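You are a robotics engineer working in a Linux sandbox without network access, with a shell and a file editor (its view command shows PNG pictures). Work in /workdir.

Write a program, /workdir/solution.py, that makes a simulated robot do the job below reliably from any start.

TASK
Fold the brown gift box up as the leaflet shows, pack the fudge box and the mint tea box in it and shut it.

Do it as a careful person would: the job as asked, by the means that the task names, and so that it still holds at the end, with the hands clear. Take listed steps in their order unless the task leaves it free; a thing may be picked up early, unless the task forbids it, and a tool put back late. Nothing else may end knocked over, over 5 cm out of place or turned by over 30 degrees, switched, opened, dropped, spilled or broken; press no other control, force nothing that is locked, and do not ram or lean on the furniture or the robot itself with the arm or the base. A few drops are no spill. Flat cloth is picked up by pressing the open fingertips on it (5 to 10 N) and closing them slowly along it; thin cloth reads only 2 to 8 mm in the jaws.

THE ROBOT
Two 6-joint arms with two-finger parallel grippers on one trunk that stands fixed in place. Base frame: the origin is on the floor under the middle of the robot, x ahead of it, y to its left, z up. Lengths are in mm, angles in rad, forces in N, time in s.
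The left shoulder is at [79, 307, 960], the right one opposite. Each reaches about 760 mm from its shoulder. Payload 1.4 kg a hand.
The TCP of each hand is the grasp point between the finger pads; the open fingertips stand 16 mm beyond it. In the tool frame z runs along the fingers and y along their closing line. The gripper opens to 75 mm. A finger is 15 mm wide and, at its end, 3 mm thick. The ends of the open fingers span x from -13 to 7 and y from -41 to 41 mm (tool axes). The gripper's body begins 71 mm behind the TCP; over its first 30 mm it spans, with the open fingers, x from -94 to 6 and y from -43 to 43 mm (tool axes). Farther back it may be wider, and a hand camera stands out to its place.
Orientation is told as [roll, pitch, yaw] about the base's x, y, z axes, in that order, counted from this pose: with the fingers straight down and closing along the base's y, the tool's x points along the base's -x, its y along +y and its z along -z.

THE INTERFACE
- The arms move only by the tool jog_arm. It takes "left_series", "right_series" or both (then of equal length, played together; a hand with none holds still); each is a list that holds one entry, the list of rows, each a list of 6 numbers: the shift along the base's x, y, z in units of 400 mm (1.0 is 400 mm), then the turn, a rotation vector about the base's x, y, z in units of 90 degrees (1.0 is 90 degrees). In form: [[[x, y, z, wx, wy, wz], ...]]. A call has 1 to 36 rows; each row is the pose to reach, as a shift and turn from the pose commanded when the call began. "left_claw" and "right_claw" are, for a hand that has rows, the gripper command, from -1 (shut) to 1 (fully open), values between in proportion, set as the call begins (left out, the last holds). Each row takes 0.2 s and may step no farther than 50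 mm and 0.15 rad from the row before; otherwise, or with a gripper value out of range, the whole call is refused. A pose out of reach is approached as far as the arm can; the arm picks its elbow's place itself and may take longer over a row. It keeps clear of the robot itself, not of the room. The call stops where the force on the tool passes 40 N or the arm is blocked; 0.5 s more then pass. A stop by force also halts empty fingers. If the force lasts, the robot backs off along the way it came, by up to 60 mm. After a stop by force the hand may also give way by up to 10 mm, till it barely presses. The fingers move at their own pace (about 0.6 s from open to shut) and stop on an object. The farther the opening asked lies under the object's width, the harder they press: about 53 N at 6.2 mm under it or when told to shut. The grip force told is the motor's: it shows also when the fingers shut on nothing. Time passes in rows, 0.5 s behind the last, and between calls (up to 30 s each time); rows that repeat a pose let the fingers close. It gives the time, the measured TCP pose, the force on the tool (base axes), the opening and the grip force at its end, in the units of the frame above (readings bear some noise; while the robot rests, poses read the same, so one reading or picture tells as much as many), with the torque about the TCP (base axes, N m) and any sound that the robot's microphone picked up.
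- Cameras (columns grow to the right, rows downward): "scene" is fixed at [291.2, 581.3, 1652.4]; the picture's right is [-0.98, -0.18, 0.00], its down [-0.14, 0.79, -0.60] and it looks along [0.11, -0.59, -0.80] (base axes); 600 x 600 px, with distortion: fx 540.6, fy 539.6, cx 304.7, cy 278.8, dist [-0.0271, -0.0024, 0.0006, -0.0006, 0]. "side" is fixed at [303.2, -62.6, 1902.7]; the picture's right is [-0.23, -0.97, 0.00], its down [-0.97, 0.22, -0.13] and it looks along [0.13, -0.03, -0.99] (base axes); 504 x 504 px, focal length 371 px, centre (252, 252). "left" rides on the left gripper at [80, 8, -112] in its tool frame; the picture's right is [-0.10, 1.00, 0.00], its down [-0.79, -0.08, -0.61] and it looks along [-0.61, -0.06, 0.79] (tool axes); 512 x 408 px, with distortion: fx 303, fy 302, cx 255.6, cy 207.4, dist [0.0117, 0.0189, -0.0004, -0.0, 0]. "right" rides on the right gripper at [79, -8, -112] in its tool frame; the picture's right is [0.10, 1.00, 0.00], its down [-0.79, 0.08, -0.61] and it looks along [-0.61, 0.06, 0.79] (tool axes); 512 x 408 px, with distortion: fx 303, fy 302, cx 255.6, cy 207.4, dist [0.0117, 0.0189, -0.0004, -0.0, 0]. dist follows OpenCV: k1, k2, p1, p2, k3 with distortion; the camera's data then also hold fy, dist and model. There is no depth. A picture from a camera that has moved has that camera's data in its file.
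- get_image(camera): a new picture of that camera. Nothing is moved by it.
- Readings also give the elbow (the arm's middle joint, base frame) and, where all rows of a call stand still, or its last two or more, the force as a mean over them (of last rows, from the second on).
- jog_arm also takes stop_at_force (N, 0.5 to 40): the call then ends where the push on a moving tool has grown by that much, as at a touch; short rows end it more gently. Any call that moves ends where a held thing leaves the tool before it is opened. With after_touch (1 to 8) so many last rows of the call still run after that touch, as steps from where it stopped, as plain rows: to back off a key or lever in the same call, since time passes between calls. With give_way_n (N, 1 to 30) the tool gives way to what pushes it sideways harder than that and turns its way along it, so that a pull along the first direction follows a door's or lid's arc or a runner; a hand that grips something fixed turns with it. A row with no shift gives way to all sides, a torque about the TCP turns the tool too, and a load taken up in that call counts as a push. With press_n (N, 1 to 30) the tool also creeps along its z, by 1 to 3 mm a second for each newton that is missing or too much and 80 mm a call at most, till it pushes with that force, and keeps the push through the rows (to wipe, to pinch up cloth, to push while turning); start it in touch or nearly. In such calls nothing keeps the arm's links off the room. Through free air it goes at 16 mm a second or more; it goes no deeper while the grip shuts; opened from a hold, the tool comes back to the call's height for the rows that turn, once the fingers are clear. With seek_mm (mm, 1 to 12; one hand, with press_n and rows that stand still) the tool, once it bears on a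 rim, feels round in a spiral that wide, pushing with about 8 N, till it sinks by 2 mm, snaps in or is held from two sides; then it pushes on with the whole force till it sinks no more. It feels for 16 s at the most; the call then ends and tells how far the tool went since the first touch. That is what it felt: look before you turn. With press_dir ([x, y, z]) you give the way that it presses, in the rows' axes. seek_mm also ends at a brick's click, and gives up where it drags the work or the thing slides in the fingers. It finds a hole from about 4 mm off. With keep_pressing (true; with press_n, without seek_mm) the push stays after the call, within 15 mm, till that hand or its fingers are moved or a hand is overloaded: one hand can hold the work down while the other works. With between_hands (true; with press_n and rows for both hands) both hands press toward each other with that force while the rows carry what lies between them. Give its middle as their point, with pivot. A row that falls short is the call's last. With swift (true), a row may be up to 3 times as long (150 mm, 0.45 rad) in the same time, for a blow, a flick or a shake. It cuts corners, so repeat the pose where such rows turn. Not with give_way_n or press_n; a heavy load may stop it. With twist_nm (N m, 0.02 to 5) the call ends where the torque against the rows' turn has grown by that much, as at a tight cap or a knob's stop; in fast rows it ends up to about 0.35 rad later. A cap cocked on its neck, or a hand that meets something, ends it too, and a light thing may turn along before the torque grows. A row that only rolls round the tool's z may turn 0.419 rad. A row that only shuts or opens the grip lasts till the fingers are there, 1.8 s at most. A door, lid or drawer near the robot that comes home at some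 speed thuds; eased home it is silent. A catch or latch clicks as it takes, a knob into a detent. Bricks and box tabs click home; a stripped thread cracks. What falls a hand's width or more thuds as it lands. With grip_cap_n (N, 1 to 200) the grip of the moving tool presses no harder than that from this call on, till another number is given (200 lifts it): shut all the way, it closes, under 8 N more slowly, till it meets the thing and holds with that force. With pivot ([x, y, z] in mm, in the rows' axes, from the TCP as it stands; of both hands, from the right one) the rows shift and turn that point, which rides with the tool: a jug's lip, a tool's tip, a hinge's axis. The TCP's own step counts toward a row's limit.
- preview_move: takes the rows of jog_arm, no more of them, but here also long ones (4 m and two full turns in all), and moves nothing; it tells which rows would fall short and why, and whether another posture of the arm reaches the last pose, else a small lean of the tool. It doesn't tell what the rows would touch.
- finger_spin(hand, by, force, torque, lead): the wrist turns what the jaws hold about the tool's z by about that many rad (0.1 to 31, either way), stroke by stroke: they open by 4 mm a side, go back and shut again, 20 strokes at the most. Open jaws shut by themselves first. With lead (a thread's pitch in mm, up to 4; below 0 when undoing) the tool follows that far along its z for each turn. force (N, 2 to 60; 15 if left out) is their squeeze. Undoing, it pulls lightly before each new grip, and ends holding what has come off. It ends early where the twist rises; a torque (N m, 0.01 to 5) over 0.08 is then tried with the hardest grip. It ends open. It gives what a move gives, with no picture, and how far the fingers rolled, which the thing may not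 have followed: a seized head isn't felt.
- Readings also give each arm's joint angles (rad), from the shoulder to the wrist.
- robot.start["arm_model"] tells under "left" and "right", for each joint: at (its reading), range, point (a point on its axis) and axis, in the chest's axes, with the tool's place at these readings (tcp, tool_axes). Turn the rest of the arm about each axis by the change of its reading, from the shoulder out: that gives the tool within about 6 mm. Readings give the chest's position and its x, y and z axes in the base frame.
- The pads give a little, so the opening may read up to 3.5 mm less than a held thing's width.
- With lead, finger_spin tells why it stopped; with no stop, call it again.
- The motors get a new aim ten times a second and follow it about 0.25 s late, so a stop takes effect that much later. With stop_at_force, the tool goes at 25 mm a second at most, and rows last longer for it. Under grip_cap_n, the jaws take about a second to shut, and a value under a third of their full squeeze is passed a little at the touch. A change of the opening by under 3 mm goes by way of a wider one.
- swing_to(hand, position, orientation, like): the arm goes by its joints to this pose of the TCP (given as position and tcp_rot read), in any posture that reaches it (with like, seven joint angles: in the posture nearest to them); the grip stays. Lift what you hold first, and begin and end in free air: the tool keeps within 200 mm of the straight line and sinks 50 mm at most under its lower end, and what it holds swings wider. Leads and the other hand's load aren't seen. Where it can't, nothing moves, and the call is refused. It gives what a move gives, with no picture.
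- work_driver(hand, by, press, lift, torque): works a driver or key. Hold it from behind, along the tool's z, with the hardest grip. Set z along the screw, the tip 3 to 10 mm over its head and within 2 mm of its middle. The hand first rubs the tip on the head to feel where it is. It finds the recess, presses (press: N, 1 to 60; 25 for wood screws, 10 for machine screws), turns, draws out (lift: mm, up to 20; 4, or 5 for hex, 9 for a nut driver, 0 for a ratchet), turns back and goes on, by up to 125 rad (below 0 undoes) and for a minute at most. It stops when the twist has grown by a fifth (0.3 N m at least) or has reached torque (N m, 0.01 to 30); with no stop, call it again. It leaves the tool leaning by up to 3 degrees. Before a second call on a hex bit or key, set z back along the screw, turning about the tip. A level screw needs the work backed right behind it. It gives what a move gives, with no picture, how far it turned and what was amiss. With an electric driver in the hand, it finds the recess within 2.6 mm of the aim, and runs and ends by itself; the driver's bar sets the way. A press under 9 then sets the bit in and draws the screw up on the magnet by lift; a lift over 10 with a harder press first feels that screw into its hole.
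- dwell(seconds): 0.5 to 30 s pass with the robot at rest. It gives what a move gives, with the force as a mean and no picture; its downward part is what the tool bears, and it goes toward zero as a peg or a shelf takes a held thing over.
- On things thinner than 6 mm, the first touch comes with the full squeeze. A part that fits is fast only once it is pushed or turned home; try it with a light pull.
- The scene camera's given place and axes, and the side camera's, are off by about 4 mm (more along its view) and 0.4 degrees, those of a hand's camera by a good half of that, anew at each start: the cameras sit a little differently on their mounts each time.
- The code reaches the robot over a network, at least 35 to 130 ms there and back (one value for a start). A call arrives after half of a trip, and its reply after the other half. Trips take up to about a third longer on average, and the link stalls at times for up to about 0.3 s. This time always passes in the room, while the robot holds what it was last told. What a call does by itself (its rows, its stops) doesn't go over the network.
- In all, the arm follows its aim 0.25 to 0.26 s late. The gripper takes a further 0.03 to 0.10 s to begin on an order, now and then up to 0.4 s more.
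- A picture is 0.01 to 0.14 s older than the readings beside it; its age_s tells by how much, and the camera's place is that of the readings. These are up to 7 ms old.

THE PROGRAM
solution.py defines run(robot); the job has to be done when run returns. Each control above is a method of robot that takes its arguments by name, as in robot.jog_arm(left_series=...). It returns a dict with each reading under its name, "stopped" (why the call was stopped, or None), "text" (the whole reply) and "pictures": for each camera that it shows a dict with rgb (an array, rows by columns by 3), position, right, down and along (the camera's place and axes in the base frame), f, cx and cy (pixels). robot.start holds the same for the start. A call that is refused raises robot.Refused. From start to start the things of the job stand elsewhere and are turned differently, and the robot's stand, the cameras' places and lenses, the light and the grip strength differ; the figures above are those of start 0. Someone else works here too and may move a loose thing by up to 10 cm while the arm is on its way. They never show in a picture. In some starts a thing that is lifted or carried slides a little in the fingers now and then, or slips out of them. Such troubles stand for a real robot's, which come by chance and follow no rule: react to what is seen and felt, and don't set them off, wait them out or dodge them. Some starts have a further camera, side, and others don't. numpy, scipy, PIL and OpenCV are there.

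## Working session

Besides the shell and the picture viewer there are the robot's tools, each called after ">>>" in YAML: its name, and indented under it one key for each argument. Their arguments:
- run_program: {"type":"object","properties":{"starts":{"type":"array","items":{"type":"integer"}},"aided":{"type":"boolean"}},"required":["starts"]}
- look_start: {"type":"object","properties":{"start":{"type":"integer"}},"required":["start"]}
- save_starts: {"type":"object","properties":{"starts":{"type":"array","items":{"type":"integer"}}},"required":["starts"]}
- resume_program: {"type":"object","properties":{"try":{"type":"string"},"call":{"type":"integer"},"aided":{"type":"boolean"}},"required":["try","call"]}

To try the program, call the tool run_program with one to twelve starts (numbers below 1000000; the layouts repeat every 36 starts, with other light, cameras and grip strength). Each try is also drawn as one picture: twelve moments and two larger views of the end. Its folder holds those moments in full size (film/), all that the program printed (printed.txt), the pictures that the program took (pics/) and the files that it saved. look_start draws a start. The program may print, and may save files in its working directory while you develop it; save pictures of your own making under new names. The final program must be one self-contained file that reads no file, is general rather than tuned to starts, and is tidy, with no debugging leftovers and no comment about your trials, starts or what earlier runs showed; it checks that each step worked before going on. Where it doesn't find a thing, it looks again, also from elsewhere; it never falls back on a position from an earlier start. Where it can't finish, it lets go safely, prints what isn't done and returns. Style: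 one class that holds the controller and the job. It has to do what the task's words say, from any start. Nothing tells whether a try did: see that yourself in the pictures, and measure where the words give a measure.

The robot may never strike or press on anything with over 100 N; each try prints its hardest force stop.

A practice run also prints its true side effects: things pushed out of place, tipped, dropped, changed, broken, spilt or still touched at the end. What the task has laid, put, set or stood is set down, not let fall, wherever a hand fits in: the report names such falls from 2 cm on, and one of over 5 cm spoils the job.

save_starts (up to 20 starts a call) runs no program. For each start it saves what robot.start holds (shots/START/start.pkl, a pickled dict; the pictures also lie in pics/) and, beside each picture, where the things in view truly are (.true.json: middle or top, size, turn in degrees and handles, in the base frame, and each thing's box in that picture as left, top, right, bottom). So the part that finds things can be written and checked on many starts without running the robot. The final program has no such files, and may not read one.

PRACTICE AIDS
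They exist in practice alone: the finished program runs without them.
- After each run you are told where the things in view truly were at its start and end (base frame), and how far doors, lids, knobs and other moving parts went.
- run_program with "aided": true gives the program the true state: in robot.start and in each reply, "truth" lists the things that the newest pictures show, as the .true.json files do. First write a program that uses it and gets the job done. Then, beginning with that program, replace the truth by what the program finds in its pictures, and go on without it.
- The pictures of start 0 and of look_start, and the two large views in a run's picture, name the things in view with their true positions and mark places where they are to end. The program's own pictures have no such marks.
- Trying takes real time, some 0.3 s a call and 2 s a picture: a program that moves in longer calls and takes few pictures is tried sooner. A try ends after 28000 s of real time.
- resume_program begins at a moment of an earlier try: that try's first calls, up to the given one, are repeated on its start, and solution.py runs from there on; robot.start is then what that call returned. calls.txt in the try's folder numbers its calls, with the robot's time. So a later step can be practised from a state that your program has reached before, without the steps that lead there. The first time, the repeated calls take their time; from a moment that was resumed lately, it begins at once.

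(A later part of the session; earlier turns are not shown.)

```bash
cd /workdir; cat src/a_head.py src/b_arm.py
```

```text
"""Folds a flat mailer box, packs two small boxes in it and shuts it.

The box's own frame has its origin on the table under the middle of the box's floor, u toward
the lid, v to the left and z up. Lengths are in mm, forces in N, hinge angles in degrees.
"""
import re
from contextlib import suppress
from copy import copy
from types import SimpleNamespace

import cv2
import numpy as np
from scipy.ndimage import map_coordinates
from scipy.spatial.transform import Rotation

HANDS = ('left', 'right')
SIDE = {'left': 1, 'right': -1}
OTHER = {'left': 'right', 'right': 'left'}
TABLE = 740.0
TRUNK = (810.0, 855.0)  # the heights between which the plate under the shoulders lies
FINGERTIP = 16.0
OPEN = 75.0
DOWN = np.array([0.0, 0.0, -1.0])

# The arms: joints in use, their stiffness (N mm / rad), the lag that their friction causes, and
# the play and the share of flex that lie between the motors and the links.
JOINTS = [0, 1, 3, 4, 5, 6]
STIFFNESS = np.array([80e3, 80e3, 80e3, 10e3, 10e3, 10e3])
FRICTION = np.radians([0.4, 1.25, 0.9, 0.8, 0.6, 0.7])
PLAY = np.radians([0.13, 0.02, 0.02, 0.12, 0.12, 0.25])
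FLEX = 0.07
# Spread of what the readings hide: joint offsets, sag, tool turn (degrees), tool and base shift.
HIDDEN = np.array([1, 1, 1, 2, 2, 2, 0.1, 1.5, 1.5, 2.5, 2.5, 0.5, 0.6, 0.6, 0.6, 2.5, 2.5, 2.5, 10, 10, 5])
# A finger's outline in the tool frame, from the fingertip: x, thickness, z.
FINGER = np.array([(7, 3, 0), (-8, 3, 0), (-42, 12, -40), (-66, 17, -57), (-94, 22, -66), (-94, 22, -87),
                   (7, 22, -87)], float)
ROCKED = 14.0  # how far the flat lid's weight tips the floor while only the front wall stands
LID_HINGE = np.array([66.3, 0.0, 66.5])
THROAT = np.array([7.0, 0.0, -78.0])  # the bar that spans the fingers' roots
APEX = (5.0, 2.1)  # the corner of a fingertip that its camera sees: x, and y beyond the pad

# Places of the left hand over the table (x, y, height, then out, ahead, yaw as in tool) for the first looks.
SURVEY = [(380, 280, 240, 0, 4, -90), (300, 300, 260, 25, 25, -30), (420, 160, 260, 10, 18, -70)]
PARK = (380, 345, 190, 12, 8, -80)
CALIBRATION = [(300, 200, 230, 20, 10, 0), (300, 130, 130, 0, 25, 0), (340, 150, 130, 35, 0, 0),
               (330, 170, 150, 45, 20, 20), (390, 250, 120, 55, 10, 0), (370, 130, 150, 10, 10, 50),
               (430, 170, 140, 10, 10, -45), (380, 210, 110, 25, 0, -90), (400, 150, 170, 0, 0, -110),
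               (320, 200, 190, 10, 0, -60)]

# Poses of the box (x, y, yaw): while its lid lies flat, while its sides are folded, and while it is shut.
FIRST_PLACES = np.array([(358, 35, 25), (355, 60, 30), (355, 95, 33)], float)
SIDES_PLACE = np.array([415.0, 0.0, 0.0])
LID_PLACE = np.array([400.0, 0.0, 0.0])
# Where the hands come low over the table beside the box: from and to x, from and to y.
LOW_WAYS = [(280, 490, 0, 375), (355, 435, -370, 0), (340, 480, -305, 0)]
# Where a fingertip may press on the blank to slide it.
SPOTS = [(0, 190), (0, -190), (95, 130), (95, -130), (-95, 130), (-95, -130), (190, 115), (190, -115), (200, 0), (-90, 0)]
# While the lid is carried down: its tilt, and the push toward its hinge.
CLOSING = [(12, 2.5), (22, 2.5), (32, 2.8), (44, 2.8), (54, 2.5), (62, 2.2), (71, 2.0)]

CELL = 5.0
MAP_X, MAP_Y = np.meshgrid(np.arange(0, 1050, CELL), np.arange(-700, 700, CELL), indexing='ij')


def vec(*values):
    return np.array(values, float)


def unit(v):
    return np.asarray(v, float) / np.linalg.norm(v)


def expm(w):
    return Rotation.from_rotvec(w).as_matrix()


def logm(matrix):
    return Rotation.from_matrix(matrix).as_rotvec()


def turn(axis, degrees):
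    return expm(np.eye(3)['xyz'.index(axis)] * np.radians(degrees))


def cos(degrees):
    return np.cos(np.radians(degrees))


def sin(degrees):
    return np.sin(np.radians(degrees))


def tool(out=0, ahead=0, yaw=0):
    """A left hand's axes: fingers down, turned by yaw, then leaning back and out to its side."""
    return turn('x', -out) @ turn('y', -ahead) @ turn('z', yaw) @ np.diag([-1.0, 1.0, -1.0])


def blank_panels():
    """The blank's panels, parents first: name -> parent, point on the hinge, its axis, outline."""
    def both(half):
        return half + [(u, -v) for u, v in reversed(half)]

    panels = {
        'floor': (None, (64, 0), (0, 1), both([(-64, 103.3), (64, 103.3)])),
        'front wall': ('floor', (-64, 0), (0, 1),
                       both([(-64, 100), (-128.7, 100), (-128.7, 11), (-121, 8), (-117.7, 1)])),
        'back wall': ('floor', (64, 0), (0, -1), both([(64, 100), (129, 100)])),
        'lid': ('back wall', (129, 0), (0, -1), both([(129, 92), (253.3, 92)])),
        'tuck flap': ('lid', (253.3, 0), (0, -1), both([(253.3, 88), (293, 88), (303, 85.3), (310.3, 78), (313, 68)])),
    }
    ear = [(126, 100), (124, 135), (111, 160), (70, 160), (67, 157), (67, 100)]
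    for hand, s in SIDE.items():
        for name, parent, hinge, outline in (
                ('front ear', 'front wall', 99.9, [(-u, v) for u, v in ear]),
                ('back ear', 'back wall', 99.9, ear),
                ('outer wall', 'floor', 103.3, [(-65, 103.3), (-65, 168.3), (65, 168.3), (65, 103.3)]),
                ('wall top', hand + ' outer wall', 168.3, [(-62, 168.3), (-62, 175), (62, 175), (62, 168.3)]),
                ('inner wall', hand + ' wall top', 175,
                 [(-62, 175), (-58, 238), (-46, 238), (-44, 241), (-24, 241), (-22, 238), (22, 238), (24, 241),
                  (44, 241), (46, 238), (58, 238), (62, 175)]),
                ('lid wing', 'lid', 92.1,
                 [(130, 92), (133, 103), (141, 118), (155, 131), (184, 148), (227, 148), (247, 92)])):
            panels[f'{hand} {name}'] = (parent, (0, s * hinge), (s, 0), [(u, s * v) for u, v in outline])
    return panels


PANELS = blank_panels()
LEAFLET = (420, 193, 275)
ITEMS = {'fudge box': (110, 52, 20), 'mint tea box': (100, 55, 20)}
CORNERS = np.array([(x, y, z) for x in (-0.5, 0.5) for y in (-0.5, 0.5) for z in (0, 1)])


class GiftBoxPacker:
    """Drives the two arms, reads the cameras and does the job step by step."""

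    def __init__(self, robot):
        self.robot = robot
        self.reading = robot.start
        self.fixed = {name: np.zeros(6) for name in robot.start['pictures'] if name not in HANDS}
        self.tones = {}
        self.arms = {}
        for hand in HANDS:
            model, chest = robot.start['arm_model'][hand], np.array(robot.start['chest position'])
            axis = np.array(model['axis'])[JOINTS]
            axes = Rotation.from_matrix(np.array(model['tool_axes']).T).as_matrix()
            self.arms[hand] = SimpleNamespace(
                zero=np.array(model['at'])[JOINTS], limits=np.array(model['range'])[JOINTS],
                point=np.array(model['point'])[JOINTS] + chest, axis=axis / np.linalg.norm(axis, axis=1)[:, None],
                tip=np.array(model['tcp']) + chest + FINGERTIP * axes[:, 2], axes=axes,
                errors=np.zeros(len(HIDDEN)), doubt=np.diag(HIDDEN ** 2.0), camera_shift=np.zeros(3),
                lag=np.zeros(6), rise=0.0, bears=np.zeros(3))
            self.forget_command(hand)
        self.unsure = False
        self.clicks = 0
        self.box = np.zeros(3)
        self.angles = dict.fromkeys(PANELS, 0.0)
        self.table = None
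        self.leaflet = None
        self.items = dict.fromkeys(ITEMS)
        self.load = None

    # ------------------------------------------------------------------ the arms

    def motors(self, hand):
        return np.array(self.reading[hand + '_joint angles'])[JOINTS]

    def joints(self, hand):
        return self.motors(hand) - self.arms[hand].lag

    def gap(self, hand):
        return self.reading[hand + '_finger_gap']

    def forget_command(self, hand, stopped=True):
        """Goes on from where the hand stands. At the start and after a stop the robot's command lies there too."""
        arm = self.arms[hand]
        if stopped:
            axes = Rotation.from_euler('xyz', self.reading[hand + '_tcp_rot']).as_matrix() @ tool()
            arm.sent = np.array(self.reading[hand + '_position']), axes
        arm.aim, arm.heading, arm.side, arm.push = self.joints(hand), np.zeros(6), np.zeros(6), np.zeros(3)

    def chain(self, hand, q):
        """The fingertip, the tool's axes and the joints' axes and points, as the readings have them."""
        arm = self.arms[hand]
        rotation, shift, axis, point = np.eye(3), np.zeros(3), [], []
        for own_axis, own_point, step in zip(arm.axis, arm.point, expm(arm.axis * (q - arm.zero)[:, None])):
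            axis.append(rotation @ own_axis)
            point.append(rotation @ own_point + shift)
            shift = shift + rotation @ (own_point - step @ own_point)
            rotation = rotation @ step
        return rotation @ arm.tip + shift, rotation @ arm.axes, np.array(axis), np.array(point)

    def error_model(self, hand, q):
        """Also the Jacobian, and how each hidden error shifts and turns the fingertip."""
        tip, axes, axis, point = self.chain(hand, q)
        jacobian = np.r_[np.cross(axis, tip - point).T, axis.T]
        load = np.cross(axis, tip + axes @ vec(-44, 0, -126) - point)[:, 2] / 300
        none, degree = np.zeros((3, 3)), np.radians(1)
        effect = np.c_[degree * jacobian, degree * jacobian * load, np.r_[none, degree * axes], np.r_[axes, none],
                       np.r_[np.eye(3), none]]
        return tip, axes, jacobian, effect

    def true_pose(self, hand, q=None):
        tip, axes, jacobian, effect = self.error_model(hand, self.joints(hand) if q is None else q)
        error = effect @ self.arms[hand].errors
        return tip + error[:3], expm(error[3:]) @ axes, jacobian

    def solve(self, hand, tip, axes, q):
        """Joint angles near q that bring the true fingertip to this pose, or None."""
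        scale = vec(300, 300, 300, 1, 1, 1)
        for _ in range(60):
            now, now_axes, jacobian = self.true_pose(hand, q)
            miss = np.r_[tip - now, logm(axes @ now_axes.T)] / scale
            if np.abs(miss).max() < 4e-4:
                limits = self.arms[hand].limits
                return q if min((q - limits[:, 0]).min(), (limits[:, 1] - q).min()) > 0.025 else None
            jacobian = jacobian / scale[:, None]
            step = jacobian.T @ np.linalg.solve(jacobian @ jacobian.T + 1e-4 * np.eye(6), miss)
            q = q + step * min(1, 0.4 / np.abs(step).max())
        return None

    def posture(self, hand, tip, axes):
        """Joint angles for a pose, with the elbow up, whatever the arm's present ones are."""
        arm = self.arms[hand]
        wrist = tip + axes @ vec(-44, 0, -182) - arm.point[0]
        bearing = np.arctan2(wrist[1], wrist[0]) * np.sign(arm.axis[0, 2])
        for roll in (0, -1.3, 1.3):
            q = self.solve(hand, tip, axes, vec(bearing, 0.6, 1.6, 0.6, 1.57, roll))
            if q is not None:
                return q
        return None

    def move(self, ways, step=30.0, gaps=None, rest=0, **options):
        """Takes each hand along its way: poses of (fingertip, axes, push that it exerts there).

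        A hand that holds the box down meanwhile leans against the other hand's sideways push.
        """
        ways = {hand: way if isinstance(way, list) else [way] for hand, way in ways.items()}
        last = {hand: self.true_pose(hand, self.arms[hand].aim)[:2] + (self.arms[hand].push,) for hand in ways}
        paths = {hand: [] for hand in ways}
        for i in range(max(map(len, ways.values()))):
            goal = {hand: way[min(i, len(way) - 1)] for hand, way in ways.items()}
            change = {hand: (goal[hand][0] - tip, logm(goal[hand][1] @ axes.T), goal[hand][2] - push)
                      for hand, (tip, axes, push) in last.items()}
            count = max(int(np.linalg.norm(part) / size + 0.95) for parts in change.values()
                        for part, size in zip(parts, (step, min(0.12, step / 100), 4))) or 1
            for hand, (tip, axes, push) in last.items():
                shift, spin, more = change[hand]
                for share in np.arange(1, count + 1) / count:
                    q = self.solve(hand, tip + share * shift, expm(share * spin) @ axes,
                                   paths[hand][-1][0] if paths[hand] else self.arms[hand].aim)
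                    if q is None:
                        raise RuntimeError(f'the {hand} arm cannot reach {(tip + share * shift).round()}')
                    paths[hand].append((q, push + share * more))
            last = goal
        for hand in list(paths):
            holder = self.arms[OTHER[hand]]
            if OTHER[hand] not in paths and holder.push[2] < -10:
                paths[OTHER[hand]] = [(holder.aim, np.r_[-0.7 * push[:2], holder.push[2]]) for _, push in paths[hand]]
        self.play({hand: path + path[-1:] * rest for hand, path in paths.items()}, gaps, **options)

    def swing(self, goals, gaps=None):
        """Takes each hand to its pose through free air, by its joints."""
        ends = {hand: self.posture(hand, *goal[:2]) for hand, goal in goals.items()}
        for hand, q in ends.items():
            if q is None:
                raise RuntimeError(f'the {hand} arm cannot reach {goals[hand][0].round()}')
        count = int(max(np.abs(q - self.arms[hand].aim).max() for hand, q in ends.items()) / 0.1) + 2
        shares = (1 - np.cos(np.linspace(0, np.pi, count + 1)[1:])) / 2
        self.play({hand: [(self.arms[hand].aim + share * (q - self.arms[hand].aim), np.zeros(3)) for share in shares]
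                   for hand, q in ends.items()}, gaps)

    def grip(self, gaps, rows=3, **options):
        self.play({hand: [(self.arms[hand].aim, self.arms[hand].push)] * rows for hand in gaps}, gaps, **options)

    def wait(self, seconds):
        self.reading = self.robot.dwell(seconds=seconds)

    def renew_command(self):
        """After a stop the commanded poses are unsure: commands both hands, in free air, to where they are."""
        for hand in HANDS if self.unsure else ():
            self.forget_command(hand)
            self.reading = self.robot.swing_to(
                hand=hand, position=list(self.reading[hand + '_position']),
                orientation=list(self.reading[hand + '_tcp_rot']), like=list(self.reading[hand + '_joint angles']))
        self.unsure = False

    def play(self, paths, gaps=None, slips=False, tries=4, **options):
        """Plays joint paths, aiming beyond them by what the joints' friction and the push take away.

        A jolt, or card that slips between the fingers, ends a call; the rest of the paths is then played anew.
        """
        count = len(next(iter(paths.values())))
        poses = {hand: [self.arms[hand].sent] * (count + 1) for hand in HANDS}
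        for hand, path in paths.items():
            arm, anchor = self.arms[hand], self.joints(hand)
            for i, (q, push) in enumerate(path):
                moves = np.abs(q - anchor) > np.radians(0.12)
                arm.heading = np.where(moves, np.sign(q - anchor), arm.heading / 2)
                anchor, arm.side = np.where(moves, q, anchor), np.where(moves, arm.heading, arm.side)
                _, axes, jacobian = self.true_pose(hand, q)
                give = np.r_[push, np.cross(axes @ arm.bears, push)] @ jacobian / STIFFNESS
                arm.lag = arm.side * PLAY + FLEX * give
                tip, axes = self.chain(hand, q + arm.lag + arm.heading * FRICTION + give)[:2]
                poses[hand][i + 1] = tip - FINGERTIP * axes[:, 2], axes
                arm.aim, arm.push = q, push
        rows, sources = {hand: [] for hand in HANDS}, []
        for i in range(count):
            change = {hand: (way[i + 1][0] - way[i][0], logm(way[i + 1][1] @ way[i][1].T))
                      for hand, way in poses.items()}
            parts = 1 + int(max(max(np.linalg.norm(shift) / 48, np.linalg.norm(spin) / 0.145)
                                for shift, spin in change.values()))
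            sources += [i] * parts
            for hand, (shift, spin) in change.items():
                rows[hand] += [(poses[hand][i][0] + share * shift, expm(share * spin) @ poses[hand][i][1])
                               for share in np.arange(1, parts + 1) / parts]
        for hand, gap in (gaps or {}).items():
            options[hand + '_claw'] = float(np.clip(2 * gap / OPEN - 1, -1, 1))
        for first in range(0, len(sources), 36):
            series = {}
            for hand, arm in self.arms.items():
                batch = rows[hand][first:first + 36]
                series[hand + '_series'] = [[np.r_[(place - arm.sent[0]) / 400,
                                                   logm(axes @ arm.sent[1].T) / (np.pi / 2)].tolist()
                                             for place, axes in batch]]
                arm.sent = batch[-1]
            self.reading = self.robot.jog_arm(**series, **options)
            self.clicks += self.reading['text'].count('click')
            reason = self.reading['stopped'] or ('out of reach' if 'out of reach' in self.reading['text'] else None)
            if not reason:
                continue
            whole = {hand: paths.get(hand, [(arm.aim, arm.push)] * count) for hand, arm in self.arms.items()}
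            for hand in HANDS:
                self.forget_command(hand, bool(self.reading['stopped']))
            self.unsure = True
            if slips and 'left the tool' in reason:
                return
            row = re.search(r'row (\d+).*(left the tool|force on the tool|blocked)', reason)
            done = sources[min(first + int(row[1]), len(sources) - 1)] if row else 0
            astray = {i: max(np.linalg.norm(self.true_pose(hand)[0] - self.true_pose(hand, path[i][0])[0])
                             for hand, path in whole.items()) for i in range(done, max(done - 4, -1), -1)}
            done = next((i for i in astray if astray[i] < 30), None)
            if not row or done is None or tries == 1 or (self.load and row[2] == 'left the tool'):
                raise RuntimeError(f'the arms stopped: {reason}')
            ease = 0.75 if row[2] == 'blocked' else 1.0
            return self.play({hand: [(q, ease * push) for q, push in path[done:]] for hand, path in whole.items()},
                             slips=slips, tries=tries - 1, **options)

    def at(self, hand, tip, axes, push=(0, 0, 0), box=None):
        """A pose that is told in the box's frame for the left hand; the right hand's is its mirror image."""
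        x, y, yaw = self.box if box is None else box
        mirror = np.diag([1.0, SIDE[hand], 1.0])
        frame = turn('z', yaw) @ mirror
        return vec(x, y, TABLE + self.arms[hand].rise) + frame @ tip, frame @ axes @ mirror, frame @ push

    def place_of(self, hand):
        """Where the fingertip is in the box's frame, told as for the left hand."""
        origin, _, _ = self.at(hand, (0, 0, 0), np.eye(3))
        return turn('z', -self.box[2]) @ (self.true_pose(hand)[0] - origin) * vec(1, SIDE[hand], 1)
```

```bash
cd /workdir; cat src/h_job.py; cat tools/build.py
```

```text
    # ------------------------------------------------------------------ the steps of the job

    def survey(self, *hinges):
        """Parks both hands and finds the box again, wherever it has got to. Gives the pictures."""
        self.park()
        self.renew_command()
        box, angles = self.box, dict(self.angles)
        for place, wide in ((None, False), (None, True), (SURVEY[0], True), (SURVEY[1], True)):
            if place:
                self.hover(place)
            self.box, self.angles, views = box, dict(angles), self.look_at_table()
            if self.measure(*hinges, views=views, wide=wide) > 0.25:
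                return views
        self.box, self.angles = box, angles
        raise RuntimeError('the gift box is not to be seen')

    def confirm(self, undone, least=-0.45):
        """Checks that these hinges are folded, and no longer at the angles named."""
        views = self.survey()
        failed = {name: angle for name, angle in undone.items() if self.shows(views, name, angle) < least}
        if failed:
            self.angles.update(failed)
            raise RuntimeError(f'not folded: {", ".join(failed)}')

    def measure_lid(self):
        """Measures the angles of the lid and of its tuck flap from above both sides."""
        self.survey('lid')
        self.hover((self.box[0] + 50, 130, 360, 45, 30, -90), self.box[1])
        self.measure('lid', 'tuck flap')
        self.hover(PARK, self.box[1])

    def place_box(self, hand, place):
        """Finds the box, and slides it by its front wall if it stands far from this place."""
        self.survey()
        if (np.abs(self.box - place) > (14, 20, 6)).any():
            self.hold_front_wall(hand, place)
            self.let_go(hand)
            self.survey()

    def plan_slide(self):
        """The poses by which the blank gets past the leaflet to where both hands reach its front and back walls."""
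        def clash(box):
            return (self.footprint(self.panels(box), 0) & leaflet).sum()

        def cost(way):
            return sum(np.linalg.norm(b - a) + sum(map(clash, np.linspace(a, b, 7)[1:]))
                       for a, b in zip([self.box] + way, way))

        leaflet = self.footprint(self.leaflet_faces()[:1], 15)
        goal = min(FIRST_PLACES, key=clash)
        ways = [[goal]]
        if abs(goal[2] - self.box[2]) > 50:
            ways += [[vec(x, y, self.box[2]), vec(x, y, goal[2]), goal] for x in (290, 320) for y in range(20, 201, 45)]
        way = min(ways, key=cost)
        return [pose for a, b in zip([self.box] + way, way) for pose in np.linspace(a, b, int(abs(b[2] - a[2]) / 45) + 2)[1:]]

    def free_spot(self, hand, name, area):
        """The place nearest to a small box that is outside this area, on the table and easy to reach."""
        def cost(spot):
            outline = self.footprint([self.item_corners(name, spot)[[0, 2, 6, 4]]], 12)
            room = min(15, *(self.room(hand, self.grasp_pose(hand, spot, 30, back)) for back in (0, 70)))
            return 5 * (outline & area).sum() - 20 * room + np.linalg.norm(spot[:2] - self.items[name][:2]) / 5

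        area = area | ~self.footprint([self.rectangle(*self.table)], 0)
        return min((vec(x, SIDE[hand] * y, 0) for x in (380, 420, 460, 500) for y in range(305, 506, 20)), key=cost)

    def make_room(self, way, views):
        """Lays the small boxes aside if the blank or the hands will pass where they lie."""
        poses = [pose for a, b in zip([self.box] + way, way) for pose in np.linspace(a, b, 5)]
        area = self.footprint([self.rectangle(*low) for low in LOW_WAYS]
                              + [panel for pose in poses for panel in self.panels(pose)], 12)
        for hand, name in zip(HANDS, ITEMS):
            for _ in range(4):
                self.find_item(name, views)
                if not (self.footprint([self.item_corners(name, self.items[name])[[0, 2, 6, 4]]], 0) & area).any():
                    break
                spot = self.free_spot(hand, name, area)
                if np.linalg.norm(spot[:2] - self.items[name][:2]) < 15:
                    break
                self.store(hand, name, spot)
                views = self.survey()

    def lay_blank(self):
        for _ in range(4):
            views = self.survey()
            way = self.plan_slide()
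            self.make_room(way, views)
            if (np.abs(self.box - way[-1]) < (12, 20, 5)).all():
                return
            self.drag(way[0])
            for pose in way[1:]:
                self.survey()
                self.drag(pose)
        raise RuntimeError('the blank did not get to its place')

    def stand_front_wall(self):
        self.angles['floor'] = 0
        self.lay_blank()
        if self.angles['front wall'] < 15:
            self.move({'left': self.at('left', (-95, -65, 80), tool(18, 0, -90))})
            self.pinch_up('left', (-64, -65), (-128.7, -65), tool(18, 0, -90))
            self.angles['front wall'] = 20
        if self.angles['back wall'] < 10:
            self.pinch_up('left', (64, 121), (125, 121), tool(0, 0, -90))
            self.angles['back wall'] = 15
        self.fold_front_wall()
        self.confirm({'front wall': 10})

    def stand_back_wall(self):
        self.angles['floor'] = ROCKED
        self.survey()
        self.fold_back_wall()
        self.confirm({'back wall': 30})

    def start_side(self, hand):
        """Bends an inner wall up a little, so that a finger gets under it later."""
        self.place_box(OTHER[hand], SIDES_PLACE + (3, 0, 0))
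        self.move({hand: self.at(hand, (0, 205, 90), tool(0, 25, 0))})
        self.pinch_up(hand, (0, 175), (0, 238), tool(0, 25, 0), 48)
        self.angles[hand + ' inner wall'] = 20

    def fold_ears(self, hand):
        self.survey()
        self.hold_front_wall(OTHER[hand], SIDES_PLACE)
        for wall in ('back', 'front'):
            if self.angles[f'{hand} {wall} ear'] < 45:
                self.fold_ear(hand, wall)
        self.angles['back wall'] = 70
        self.let_go(OTHER[hand])
        self.confirm({f'{hand} {wall} ear': 0 for wall in ('back', 'front')})

    def stand_side(self, hand):
        self.survey()
        self.hold_front_wall(OTHER[hand], SIDES_PLACE)
        self.clicks = 0
        self.raise_side(hand)
        self.let_go(OTHER[hand])
        self.confirm({hand + ' outer wall': 10})

    def lock_side(self, hand):
        """Rolls a side wall over its ears and clicks it home. For the first side the back wall is held upright."""
        other = OTHER[hand]
        if self.angles[other + ' inner wall'] < 90:
            self.place_box(other, SIDES_PLACE)
            self.hold_back_ear(other)
        else:
            self.survey()
            self.hold_front_wall(other, SIDES_PLACE + (5, 0, 0))
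        self.roll_side(hand)
        self.let_go(other, 35)
        self.park(other)
        self.press_home(hand)

    def pack_item(self, hand, name):
        for _ in range(4):
            self.find_item(name, self.survey())
            grasp = self.choose_grasp(hand, self.items[name], (30,))
            if grasp:
                break
            self.store(hand, name, self.free_spot(hand, name, self.footprint(self.panels(), 120)))
        else:
            raise RuntimeError(f'the {name} cannot be gripped')
        self.pack(hand, name, *grasp)
        corners = self.look_inside(hand, name)
        if corners is None or corners[:, 0].min() < -58:
            raise RuntimeError(f'the {name} does not lie in its place')

    def turn_wing(self, hand):
        self.place_box(OTHER[hand], LID_PLACE)
        self.hold_lid(OTHER[hand], 11)
        self.fold_wing(hand)
        self.park(hand)
        self.let_go(OTHER[hand])
        self.confirm({hand + ' lid wing': 0})

    def shut_lid(self):
        for _ in range(3 if self.angles['tuck flap'] else 0):
            self.measure_lid()
            if self.angles['lid'] < 7:
                break
            self.raise_lid('right')
        self.place_box('left', LID_PLACE)
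        self.bend_flap('right')
        self.take_lid('left')
        self.lower_lid('left')
        self.press_shut('right')
        self.park()
        self.wait(5)
        self.confirm({'lid': 52}, 0.4)

    # ------------------------------------------------------------------ the job

    def steps(self):
        return [
            ('find the gift box', self.calibrate),
            ('lay the blank in reach', self.lay_blank),
            ('fold up the front wall', self.stand_front_wall),
            ('fold up the back wall', self.stand_back_wall),
            *((f'lift the {hand} side', self.start_side, hand) for hand in HANDS),
            *((f'fold in the {hand} ears', self.fold_ears, hand) for hand in HANDS),
            ('fold up the right side', self.stand_side, 'right'),
            ('lock the right side', self.lock_side, 'right'),
            ('fold up the left side', self.stand_side, 'left'),
            ('lock the left side', self.lock_side, 'left'),
            *((f'pack the {name}', self.pack_item, hand, name) for hand, name in zip(HANDS, ITEMS)),
            *((f'fold in the {hand} lid wing', self.turn_wing, hand) for hand in HANDS),
            ('tuck the flap in and shut the lid', self.shut_lid),
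        ]

    def withdraw(self):
        """Lets go with both hands and parks them, whatever they were doing."""
        load, self.load = self.load, None
        if load:
            with suppress(RuntimeError):
                self.put_back(*load)
        for hand in sorted(HANDS, key=lambda hand: -self.arms[hand].push[2]):
            self.arms[hand].bears = np.zeros(3)
            if self.place_of(hand)[1] < 290 or self.place_of(hand)[2] < 150:
                with suppress(RuntimeError):
                    self.let_go(hand, min(self.gap(hand) + 35, OPEN))
                with suppress(RuntimeError):
                    self.park(hand)
        with suppress(RuntimeError):
            self.hover(PARK, self.box[1])
        self.renew_command()

    def attempt(self, what, step, *arguments):
        """Tries a step up to five times. Gives whether it worked."""
        for _ in range(5):
            try:
                step(*arguments)
                return True
            except (RuntimeError, self.robot.Refused) as trouble:
                print(f'Trouble in the step "{what}": {trouble}.')
                self.withdraw()
        return False

    def run(self):
        steps = self.steps()
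        while steps and self.attempt(*steps[0]):
            steps.pop(0)
        print('Not done: ' + ', '.join(step[0] for step in steps) + '.' if steps else 'The gift box is packed and shut.')
"""build.py EXPERIMENT [RUN_DIR_PREFIX MARK]... -> solution.py (dev)"""
import sys,glob,pickle,zlib,base64,os
src=''.join(open(f).read() for f in sorted(glob.glob('/workdir/src/[a-y]_*.py')))
res={}
for run,mark in zip(sys.argv[2::2],sys.argv[3::2]):
    d=f'/workdir/runs/{run}'
    if not os.path.isdir(d): d=sorted(glob.glob(d+'*'))[0]
    m=pickle.load(open(d+'/log.pkl','rb'))['marks'][mark]
    t=pickle.loads(m[1])['reading']['time_s']
    res[t]=base64.b64encode(zlib.compress(pickle.dumps(m))).decode(); print('resume',d.split('/')[-1],'call',m[0],'t',t)
out=src+open('/workdir/tools/devtail.py').read()+f'\nRESUME = {res!r}\n'+open(f'/workdir/exp/{sys.argv[1]}.py').read()
compile(out,'s','exec'); open('/workdir/solution.py','w').write(out)
```

```bash
cd /workdir; cat src/d_prep.py src/e_fold.py
```

```text
    # ------------------------------------------------------------------ getting ready

    def hover(self, place, y=0.0):
        """Both hands, open, to this place of the left hand and to its mirror image."""
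        self.swing({hand: self.at(hand, place[:3], tool(*place[3:]), box=(0, y, 0)) for hand in HANDS},
                   dict.fromkeys(HANDS, OPEN))

    def park(self, *hands):
        """Takes hands, by way of a height over the walls, to where they are clear of the box and see it."""
        ways = {}
        for hand in hands or HANDS:
            tip, axes, _ = self.true_pose(hand, self.arms[hand].aim)
            goal = self.at(hand, PARK[:3], tool(*PARK[3:]), box=(0, self.box[1], 0))
            ways[hand] = [(tip, axes, np.zeros(3)), (np.maximum(tip, (0, -np.inf, TABLE + 100)), axes, np.zeros(3)), goal]
        self.move(ways, step=40)

    def calibrate(self):
        """Finds the flat blank and learns from it where the cameras and the fingertips truly are."""
        def look_from(place):
            self.hover(place)
            return [self.look(name) for name in (*HANDS, *self.fixed)]

        for arm in self.arms.values():
            arm.errors, arm.doubt, arm.camera_shift = np.zeros(len(HIDDEN)), np.diag(HIDDEN ** 2.0), np.zeros(3)
        for place in SURVEY:
            views = look_from(place)
            if self.find_blank(views) > 0.55:
                break
        else:
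            raise RuntimeError('the blank is not to be seen')
        self.align_fixed(views[2:])
        good, sightings = {hand: [] for hand in HANDS}, {hand: [] for hand in HANDS}
        for spot in CALIBRATION:
            self.hover(spot, 0.6 * self.box[1])
            for view in map(self.look, HANDS):
                if self.learn_errors(view, sightings[view.name]):
                    good[view.name].append(view)
        self.trace(f'good {[len(seen) for seen in good.values()]}')
        before, views = self.box, look_from(place)
        self.find_blank(views)
        if np.abs(self.box - before).max() > 6 or min(map(len, good.values())) < 5:
            raise RuntimeError('the pictures of the blank do not agree')
        for hand in HANDS:
            self.learn_fingertips(hand, good[hand])
        self.map_room(views + good['left'][2:] + good['right'][2:])

    # ------------------------------------------------------------------ holding and moving the box

    def touch(self, hand, point, axes, way, push=(0, 0, 0), gap=0.0, box=None):
        """The pose in which the fingers' end, coming along this way, just meets a point."""
        corners = np.array([(x, s * (gap / 2 + 3), 0) for x in (-8, 6) for s in (1, -1)]) @ axes.T
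        weights = np.exp(corners @ unit(way) / 1.5)
        return self.at(hand, point - weights @ corners / weights.sum(), axes, push, box)

    def pad(self, hand, point, axes, finger, push=(0, 0, 0), gap=OPEN):
        """The pose in which the end of one finger's pad is at a point; finger is 1 or -1 along the tool's y."""
        return self.at(hand, point - axes[:, 1] * finger * gap / 2, axes, push)

    def hold(self, hand, spot, axes, force=20.0, above=60):
        """Sets a shut hand on the card from above and leaves it pressing there."""
        def pose(height, push=0.0):
            return self.touch(hand, vec(*spot, 3) - axes[:, 2] * (height - 3), axes, DOWN, push * DOWN)

        self.move({hand: [pose(above), pose(12)]}, gaps={hand: 0})
        self.move({hand: [pose(3), pose(3, force)]}, step=5)

    def feel_table(self, hand, pose):
        """Goes to a pose in which a finger should just touch the table, presses lightly and learns where it does."""
        tip, axes, _ = pose
        self.move({hand: [(tip + (0, 0, 10), axes, np.zeros(3)), pose, (tip, axes, 6 * DOWN)]}, step=12, rest=1)
        self.arms[hand].rise += np.clip(self.true_pose(hand)[0][2] - tip[2], -8, 8)
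        self.trace(f'felt {self.arms[hand].rise:.1f}')

    def check_card(self, hand):
        if not 0.8 < self.gap(hand) < 8:
            raise RuntimeError(f'the {hand} hand has no card between its fingers')

    def miss(self, hand):
        """Where a fingertip is, from where it should be."""
        return self.true_pose(hand)[0] - self.true_pose(hand, self.arms[hand].aim)[0]

    def astray(self, hand):
        return np.linalg.norm(self.miss(hand))

    def draw_back(self, hand, way, **options):
        """Ends a hand's push and draws it back along its fingers."""
        tip, axes, _ = self.true_pose(hand, self.arms[hand].aim)
        self.move({hand: [(tip - back * axes[:, 2], axes, np.zeros(3)) for back in (0, 15, way)]}, **options)

    def lift(self, hand, height=60, **options):
        """Takes a hand straight up."""
        tip, axes, _ = self.true_pose(hand, self.arms[hand].aim)
        self.move({hand: [(tip, axes, np.zeros(3)), (tip + (0, 0, height), axes, np.zeros(3))]}, **options)

    def drag(self, goal, force=7.0, above=60):
        """Slides the blank to a new pose under two fingertips."""
        def pose(hand, spot, box, height=3.0, push=0.0):
            point = turn('z', box[2]) @ vec(*spot, height) + (*box[:2], 0)
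            return self.touch(hand, point * (1, SIDE[hand], 1), tool(22, 8, -75), DOWN, push * DOWN, box=np.zeros(3))

        def cost(hand, spot):
            x, y, _ = middle = (self.box + goal) / 2
            room = min(20, *(self.room(hand, pose(hand, spot, box)) for box in (self.box, goal)))
            return np.linalg.norm(pose(hand, spot, middle)[0][:2] - (max(x, 350), y + SIDE[hand] * 220)) - 8 * room

        def poses(*where):
            return {hand: pose(hand, spots[hand], *where) for hand in HANDS}

        def ways(*stages):
            return {hand: [stage[hand] for stage in stages] for hand in HANDS}

        flat = SPOTS[:2] if any(self.angles.values()) else SPOTS
        spots = {hand: min(flat, key=lambda spot: cost(hand, spot)) for hand in HANDS}
        self.move(ways(poses(self.box, above), poses(self.box, 12)), gaps=dict.fromkeys(HANDS, 0))
        self.move(ways(poses(self.box, 3), poses(self.box, 3, force)), step=5)
        stages = []
        for before, box in zip(np.linspace(self.box, goal, 7), np.linspace(self.box, goal, 7)[1:]):
            start, stage = poses(before, 3), poses(box, 3, force)
            stages.append({hand: (tip, axes, push + 0.4 * force * (tip - start[hand][0]) / (np.linalg.norm(tip - start[hand][0]) + 1))
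                           for hand, (tip, axes, push) in stage.items()})
        self.move(ways(*stages), step=12)
        for _ in range(3):
            misses = {hand: (tip - self.true_pose(hand)[0]) * (1, 1, 0) for hand, (tip, _, _) in stages[-1].items()}
            self.trace('drag')
            if max(map(np.linalg.norm, misses.values())) < 4:
                break
            self.move({hand: (self.true_pose(hand, self.arms[hand].aim)[0] + misses[hand], *stages[-1][hand][1:])
                       for hand in HANDS}, step=8, rest=1)
        self.move(ways(poses(goal, 3, force), poses(goal, 3), poses(goal, 15), poses(goal, above)), step=15)
        self.box = np.array(goal, float)

    # ------------------------------------------------------------------ folding

    def trace(self, tag):
        pass

    def pinch_up(self, hand, hinge, edge, axes, angle=50, press=21.0, above=60):
        """Pinches a flat flap between its hinge and its free edge and rocks the hand, which bends the flap up."""
        hinge, edge = vec(*hinge, 3), vec(*edge, 3)
        along, width = unit(edge - hinge), np.linalg.norm(edge - hinge)
        foot = edge - (OPEN - 6) * along

        def pose(degrees, height=0.0, force=0.0, gap=OPEN):
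            rock = expm(np.cross(along, -DOWN) * np.radians(degrees - tilt))
            return self.at(hand, foot + rock @ along * gap / 2 - height * DOWN, rock @ axes, force * DOWN)

        for tilt in (2.0, 2.8, 1.0, 2.0, 3.3, 0.3):
            self.move({hand: [pose(0, above), pose(0, 35)]}, gaps={hand: OPEN}, grip_cap_n=200)
            self.measure(by=hand)
            self.move({hand: [pose(0, 10), pose(0, 5), pose(0), pose(0, 0, press)]}, step=8, rest=1)
            self.grip({hand: 0}, rows=5, grip_cap_n=14)
            gap = self.gap(hand)
            self.trace('pinched')
            if gap > width - 4:
                self.move({hand: [pose(degrees, 0, press, gap) for degrees in np.linspace(0, angle, 9)[1:]]},
                          step=8, slips=True)
                self.trace('rocked')
            if self.gap(hand) > width - 8 and gap > width - 4:
                self.move({hand: [pose(angle, 0, 4), pose(angle - 6, 0, 2), pose(angle - 12, 8), pose(angle - 25, above)]},
                          step=15, gaps={hand: OPEN}, grip_cap_n=200)
                self.renew_command()
                return
            self.lift(hand, 25, gaps={hand: self.gap(hand) + 4})
            self.renew_command()
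        raise RuntimeError('a flap could not be lifted')

    def fold_front_wall(self):
        def pose(angle, pushing=True, offset=(0, 0, 0)):
            fold = turn('y', angle)
            radius = np.interp(angle, (20, 45, 70, 90), (61, 55, 52, 44))
            sink = np.interp(angle, (20, 45, 70, 85), (15, 10, 4, 0))
            force = np.interp(angle, (20, 50, 135, 146), (3.5, 4.5, 7, 10)) * pushing
            way = turn('y', np.interp(angle, (20, 40, 70, 146), (90, 70, 70, 140)))[:, 2]
            return self.touch('right', vec(-64, 55, 1.5) + fold @ vec(-radius, 0, -1.5 - sink) + offset,
                              tool(28, np.interp(angle, (20, 50, 130), (5, 15, 25)), -90), way, force * way)

        holding = tool(33, -5, -90)
        self.move({'right': pose(20, False, (-12, 0, 90)), 'left': self.at('left', (38, 85, 80), holding)},
                  gaps=dict.fromkeys(HANDS, 0))
        self.hold('left', (38, 35), holding, 18)
        self.measure('front wall', by='right')
        if self.angles['front wall'] < 15:
            raise RuntimeError('the front wall lies too flat to get under it')
        start = np.clip(self.angles['front wall'], 20, 45)
        self.move({'right': [pose(start, False, (-12, 0, z)) for z in (40, 15, 7, 0)]}, step=20)
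        for angles in ([start], np.linspace(start, 55, 5)[1:], (65, 75, 90), (100, 110, 120), (130, 138, 146)):
            self.move({'right': [pose(angle) for angle in angles]}, step=8, rest=1)
            self.trace(angles[-1])
            if self.astray('right') > 28:
                raise RuntimeError('the front wall does not give way')
        self.wait(6)
        self.move({'right': [pose(angle, False) for angle in (120, 100, 80, 70)] + [pose(70, False, (0, 0, 70))]}, step=15)
        self.lift('left', 90)
        self.angles.update({'front wall': 86, 'floor': ROCKED})

    def fold_back_wall(self):
        def gripping(angle, out=0.0, slant=26):
            fold = turn('y', -angle)
            ear = fold @ turn('x', np.interp(angle, (35, 70, 115, 160), (8, 0, 0, -22)))
            axes = ear @ turn('z', -slant) @ tool(90)
            return self.at('left', vec(64, 100, 1.5) + ear @ vec(42, 40 + out, 0), axes)

        def under(back, height):
            axes = turn('z', -min(26, self.box[2] + 2)) @ turn('y', 4) @ tool(62)
            return self.pad('left', vec(104 + back * sin(26), 140 + back * cos(26), height), axes, 1, gap=44)

        holding = tool(30, 10, -90)
        self.swing({'left': under(45, 60)}, {'left': 44})
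        self.move({'right': self.at('right', (0, 100, 100), holding)}, gaps={'right': 0})
        self.hold('right', (15, 45), holding, 12)
        self.angles['floor'] = 0
        self.measure('back wall', 'left back ear')
        self.feel_table('left', under(42, 2.5))
        self.move({'left': [under(42, 9), under(30, 7.5), under(0, 8)]}, step=12)
        self.trace(14)
        self.move({'left': gripping(35)}, step=12, rest=3, gaps={'left': 0})
        self.trace(35)
        self.check_card('left')
        self.park('right')
        start, goal = self.box.copy(), vec(410, -45, 7)
        for angles in ((45, 55, 65, 75, 85, 95), (105, 115, 125), (135, 145, 152, 160)):
            way = []
            for angle in angles:
                self.box = start + np.clip((angle - 65) / 60, 0, 1) * (goal - start)
                way.append(gripping(angle))
            self.move({'left': way}, step=12, rest=1)
            self.trace(angle)
        self.wait(6)
        start, goal, way = self.box.copy(), vec(390, 0, 0), []
        for angle in (145, 130, 110, 95, 88):
            self.box = start + np.clip((140 - angle) / 45, 0, 1) * (goal - start)
            way.append(gripping(angle))
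        self.move({'left': way}, step=15)
        self.angles['back wall'] = 86
        self.grip({'left': 42})
        self.move({'left': [gripping(88, 30, 28), gripping(88, 60, 45)]})
        self.trace(75)

    def hold_front_wall(self, hand, place):
        """Grips the front wall from above, slides the box to this place and holds it down there."""
        axes = tool(33, 0, -90)

        def pose(back, press=0.0):
            return self.at(hand, vec(-65, 45, 35) - axes[:, 2] * back, axes, press * DOWN)

        self.move({hand: [pose(110), pose(55)]}, gaps={hand: 56})
        self.move({hand: pose(0)}, step=15)
        self.grip({hand: 0}, rows=4)
        self.check_card(hand)
        self.box = np.array(place, float)
        self.move({hand: [pose(0), pose(0, 11)]}, step=10)
        self.trace('held')

    def hold_back_ear(self, hand):
        """Grips a folded back ear lightly and presses it down on the floor, which stands the back wall upright."""
        def pose(wall, back=0.0, press=0.0):
            axes = tool(-2, 0.75 * wall - 37, 0)
            return self.at(hand, vec(64, 100, 1.5) + turn('y', -wall) @ vec(37, 0, 48) - axes[:, 2] * back, axes, press * DOWN)

        self.move({hand: [pose(70, 100), pose(70, 50)]}, gaps={hand: 50})
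        self.move({hand: pose(70)}, step=15)
        self.grip({hand: 0.6}, rows=4)
        self.trace('ear gripped')
        self.move({hand: [pose(82, 0, 2), pose(91, 0, 4), pose(91, 0, 16)]}, step=6, rest=1)
        self.trace('ear held')

    def let_go(self, hand, gap=45):
        """Ends a hand's push, opens it and draws it back along its fingers."""
        tip, axes, _ = self.true_pose(hand, self.arms[hand].aim)
        self.move({hand: (tip, axes, np.zeros(3))})
        self.grip({hand: gap}, rows=2)
        self.move({hand: (tip - 80 * axes[:, 2], axes, np.zeros(3))}, step=20)

    def sweep(self, hand, hinge, leans, force, far):
        """Sweeps a flap far inward about an upright hinge with a shut hand, so that it comes to rest square."""
        s = np.sign(hinge[0])

        def pose(angle, pushing=True, offset=(0, 0, 0)):
            axes = tool(*(np.interp(angle, (0, 90, 150), row) for row in leans))
            way = vec(-s * cos(angle), -sin(angle), 0)
            point = hinge + 44 * vec(-s * sin(angle), cos(angle), 0) - 1.5 * way + offset
            point[2] = min(point[2], 160)
            return self.touch(hand, point, axes, way, pushing * np.interp(angle, (0, 150), (0, force)) * way)

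        self.move({hand: [pose(-50, False, (0, 70, 90)), pose(-50, False, (0, 45, 25))]}, gaps={hand: 0})
        self.move({hand: [pose(angle) for angle in (-50, -25, 0, 25, 50, 75)]}, step=12)
        self.trace('half')
        self.move({hand: [pose(angle) for angle in np.linspace(95, far, 4)]}, step=10, rest=1)
        self.trace('far')
        self.wait(5)
        self.move({hand: [pose(angle, False) for angle in (125, 95, 65)] + [pose(65, False, (0, 50, 70))]}, step=15)
        self.trace('left')

    def fold_ear(self, hand, wall):
        if wall == 'back':
            self.sweep(hand, vec(65, 100, 24), ((45, 45, 45), (30, 33, 35), (20, 20, 34)), 2.2, 152)
        else:
            self.sweep(hand, vec(-65, 100, 24), ((28, 40, 42), (20, 12, -5), (-90, -85, -75)), 2.2, 152)
        self.angles[f'{hand} {wall} ear'] = 90

    def side_point(self, outer, roll, reach):
        """A point on the inner wall's outside, and the way into the card there; roll is the turn from the outer wall."""
        top, inner = outer + roll / 4, outer + roll
        way = vec(0, -sin(inner), cos(inner))
        return vec(0, 103.3 + 65 * cos(outer) + 6.7 * cos(top) + reach * cos(inner),
                   1.5 + 65 * sin(outer) + 6.7 * sin(top) + reach * sin(inner)) - 1.5 * way, way

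    def raise_side(self, hand):
        """Stands a side's outer wall up."""
        def pose(radius, angle, out, force=0.0):
            way = vec(0, -sin(angle), cos(angle))
            point = vec(0, 103.3 + radius * cos(angle), 1.5 + radius * sin(angle)) - 1.5 * way
            return self.touch(hand, point, tool(out, 25, 0), way, force * way)

        def low(v, z, out=55):
            return self.touch(hand, vec(0, v, z), tool(out, 25, 0), DOWN)

        self.move({hand: [low(265, 50), low(262, 25)]}, gaps={hand: 0})
        self.measure(hand + ' inner wall', by=hand)
        self.feel_table(hand, low(258, 0))
        self.move({hand: [low(258, 7), low(245, 6), low(222, 6)]}, step=10)
        self.move({hand: [pose(118, 10, 55), pose(117, 20, 55, 1), pose(115, 35, 52, 1), pose(113, 50, 48, 1),
                          pose(111, 62, 45, 1), pose(109, 74, 42, 1)]}, step=12, rest=4)
        self.trace('lifted')
        self.move({hand: [pose(110, 50, 48), pose(110, 28, 55), pose(100, 14, 55), pose(76, 16, 55)]}, step=15, rest=1)
        self.trace('deep')
        self.move({hand: [pose(74, angle, 58 - angle / 5, 0.5 + angle / 60) for angle in (25, 40, 55, 70, 85, 98)]}, step=10, rest=1)
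        self.trace('up')
        self.wait(5)
        self.move({hand: [pose(74, angle, 58 - angle / 5) for angle in (80, 60, 45)] + [pose(115, 48, 40)]}, step=20)
        self.trace('rests')
        self.angles[hand + ' outer wall'] = 50

    def roll_side(self, hand):
        """Rolls the inner wall over with one finger while the other backs the outer wall, and presses it home."""
        def pose(outer, roll, out, gap, back=0.0):
            point, way = self.side_point(outer, roll, 47)
            axes = tool(out, np.interp(roll, (60, 150), (28, 45)), 0)
            return self.pad(hand, point + (15, 0, 0) - (back + np.interp(roll, (30, 100), (3, 0))) * way, axes, -1, gap=gap)

        def backing(v, z, out):
            return self.pad(hand, vec(15, v, z), tool(out, 28, 0), 1, gap=66)

        if self.angles[hand + ' inner wall'] < 50:
            self.move({hand: pose(50, 21, 38, OPEN, 20)}, gaps={hand: OPEN})
            self.move({hand: [pose(50, 21, 38, OPEN), pose(90, 35, 32, OPEN), pose(92, 60, 30, OPEN)]}, step=10)
        else:
            self.move({hand: backing(185, 60, 45)}, gaps={hand: 66})
            self.move({hand: [backing(150, 32, 45), backing(125, 40, 45), backing(105, 48, 42)]}, step=10)
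        self.trace('roll 60')
        for roll, out, gap in (90, 26, 66), (120, 10, 50), (150, 0, 32), (170, 0, 17):
            self.move({hand: [pose(90, roll - 12, out + 4, gap), pose(90, roll, out, gap)]}, step=8, gaps={hand: gap}, rest=1)
            self.trace(f'roll {roll}')
            if self.astray(hand) > 24 or self.gap(hand) > gap + 8:
                raise RuntimeError('the side wall does not roll over')
            self.angles.update({hand + ' wall top': 0.2 * roll, hand + ' inner wall': 0.45 * roll})

    def press_home(self, hand):
        """Presses a rolled side wall down with the gripper's throat, squeezing it lightly, till its tabs click in."""
        def astride(top, press=0.0):
            axes = tool(0, 45, 0)
            return self.at(hand, vec(-32, 100, top) - axes @ THROAT, axes, press * DOWN)

        self.move({hand: astride(76)}, gaps={hand: 9.3}, rest=2)
        self.box[1] += SIDE[hand] * (self.place_of(hand)[1] - 100)
        self.trace('loose')
        self.arms[hand].bears = THROAT
        for press, gap in ((16, 9.3), (26, 9.3), (32, 9.3), (32, 8.6), (32, 10.5), (35, 8.0), (37, 9.3), (37, 10.5)):
            with suppress(RuntimeError):
                self.move({hand: astride(69, press)}, step=4, gaps={hand: gap}, rest=4, tries=1)
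            self.trace(f'press {press} {gap}')
            if self.clicks >= 2:
                break
        self.move({hand: astride(69)})
        self.arms[hand].bears = np.zeros(3)
        self.grip({hand: 30})
        self.lift(hand, 80)
        if self.clicks < 2:
            raise RuntimeError('its tabs did not click home')
        self.angles.update({'back wall': 88, 'front wall': 88, f'{hand} outer wall': 90, f'{hand} wall top': 80,
                            f'{hand} inner wall': 100})
        self.trace('free')
```

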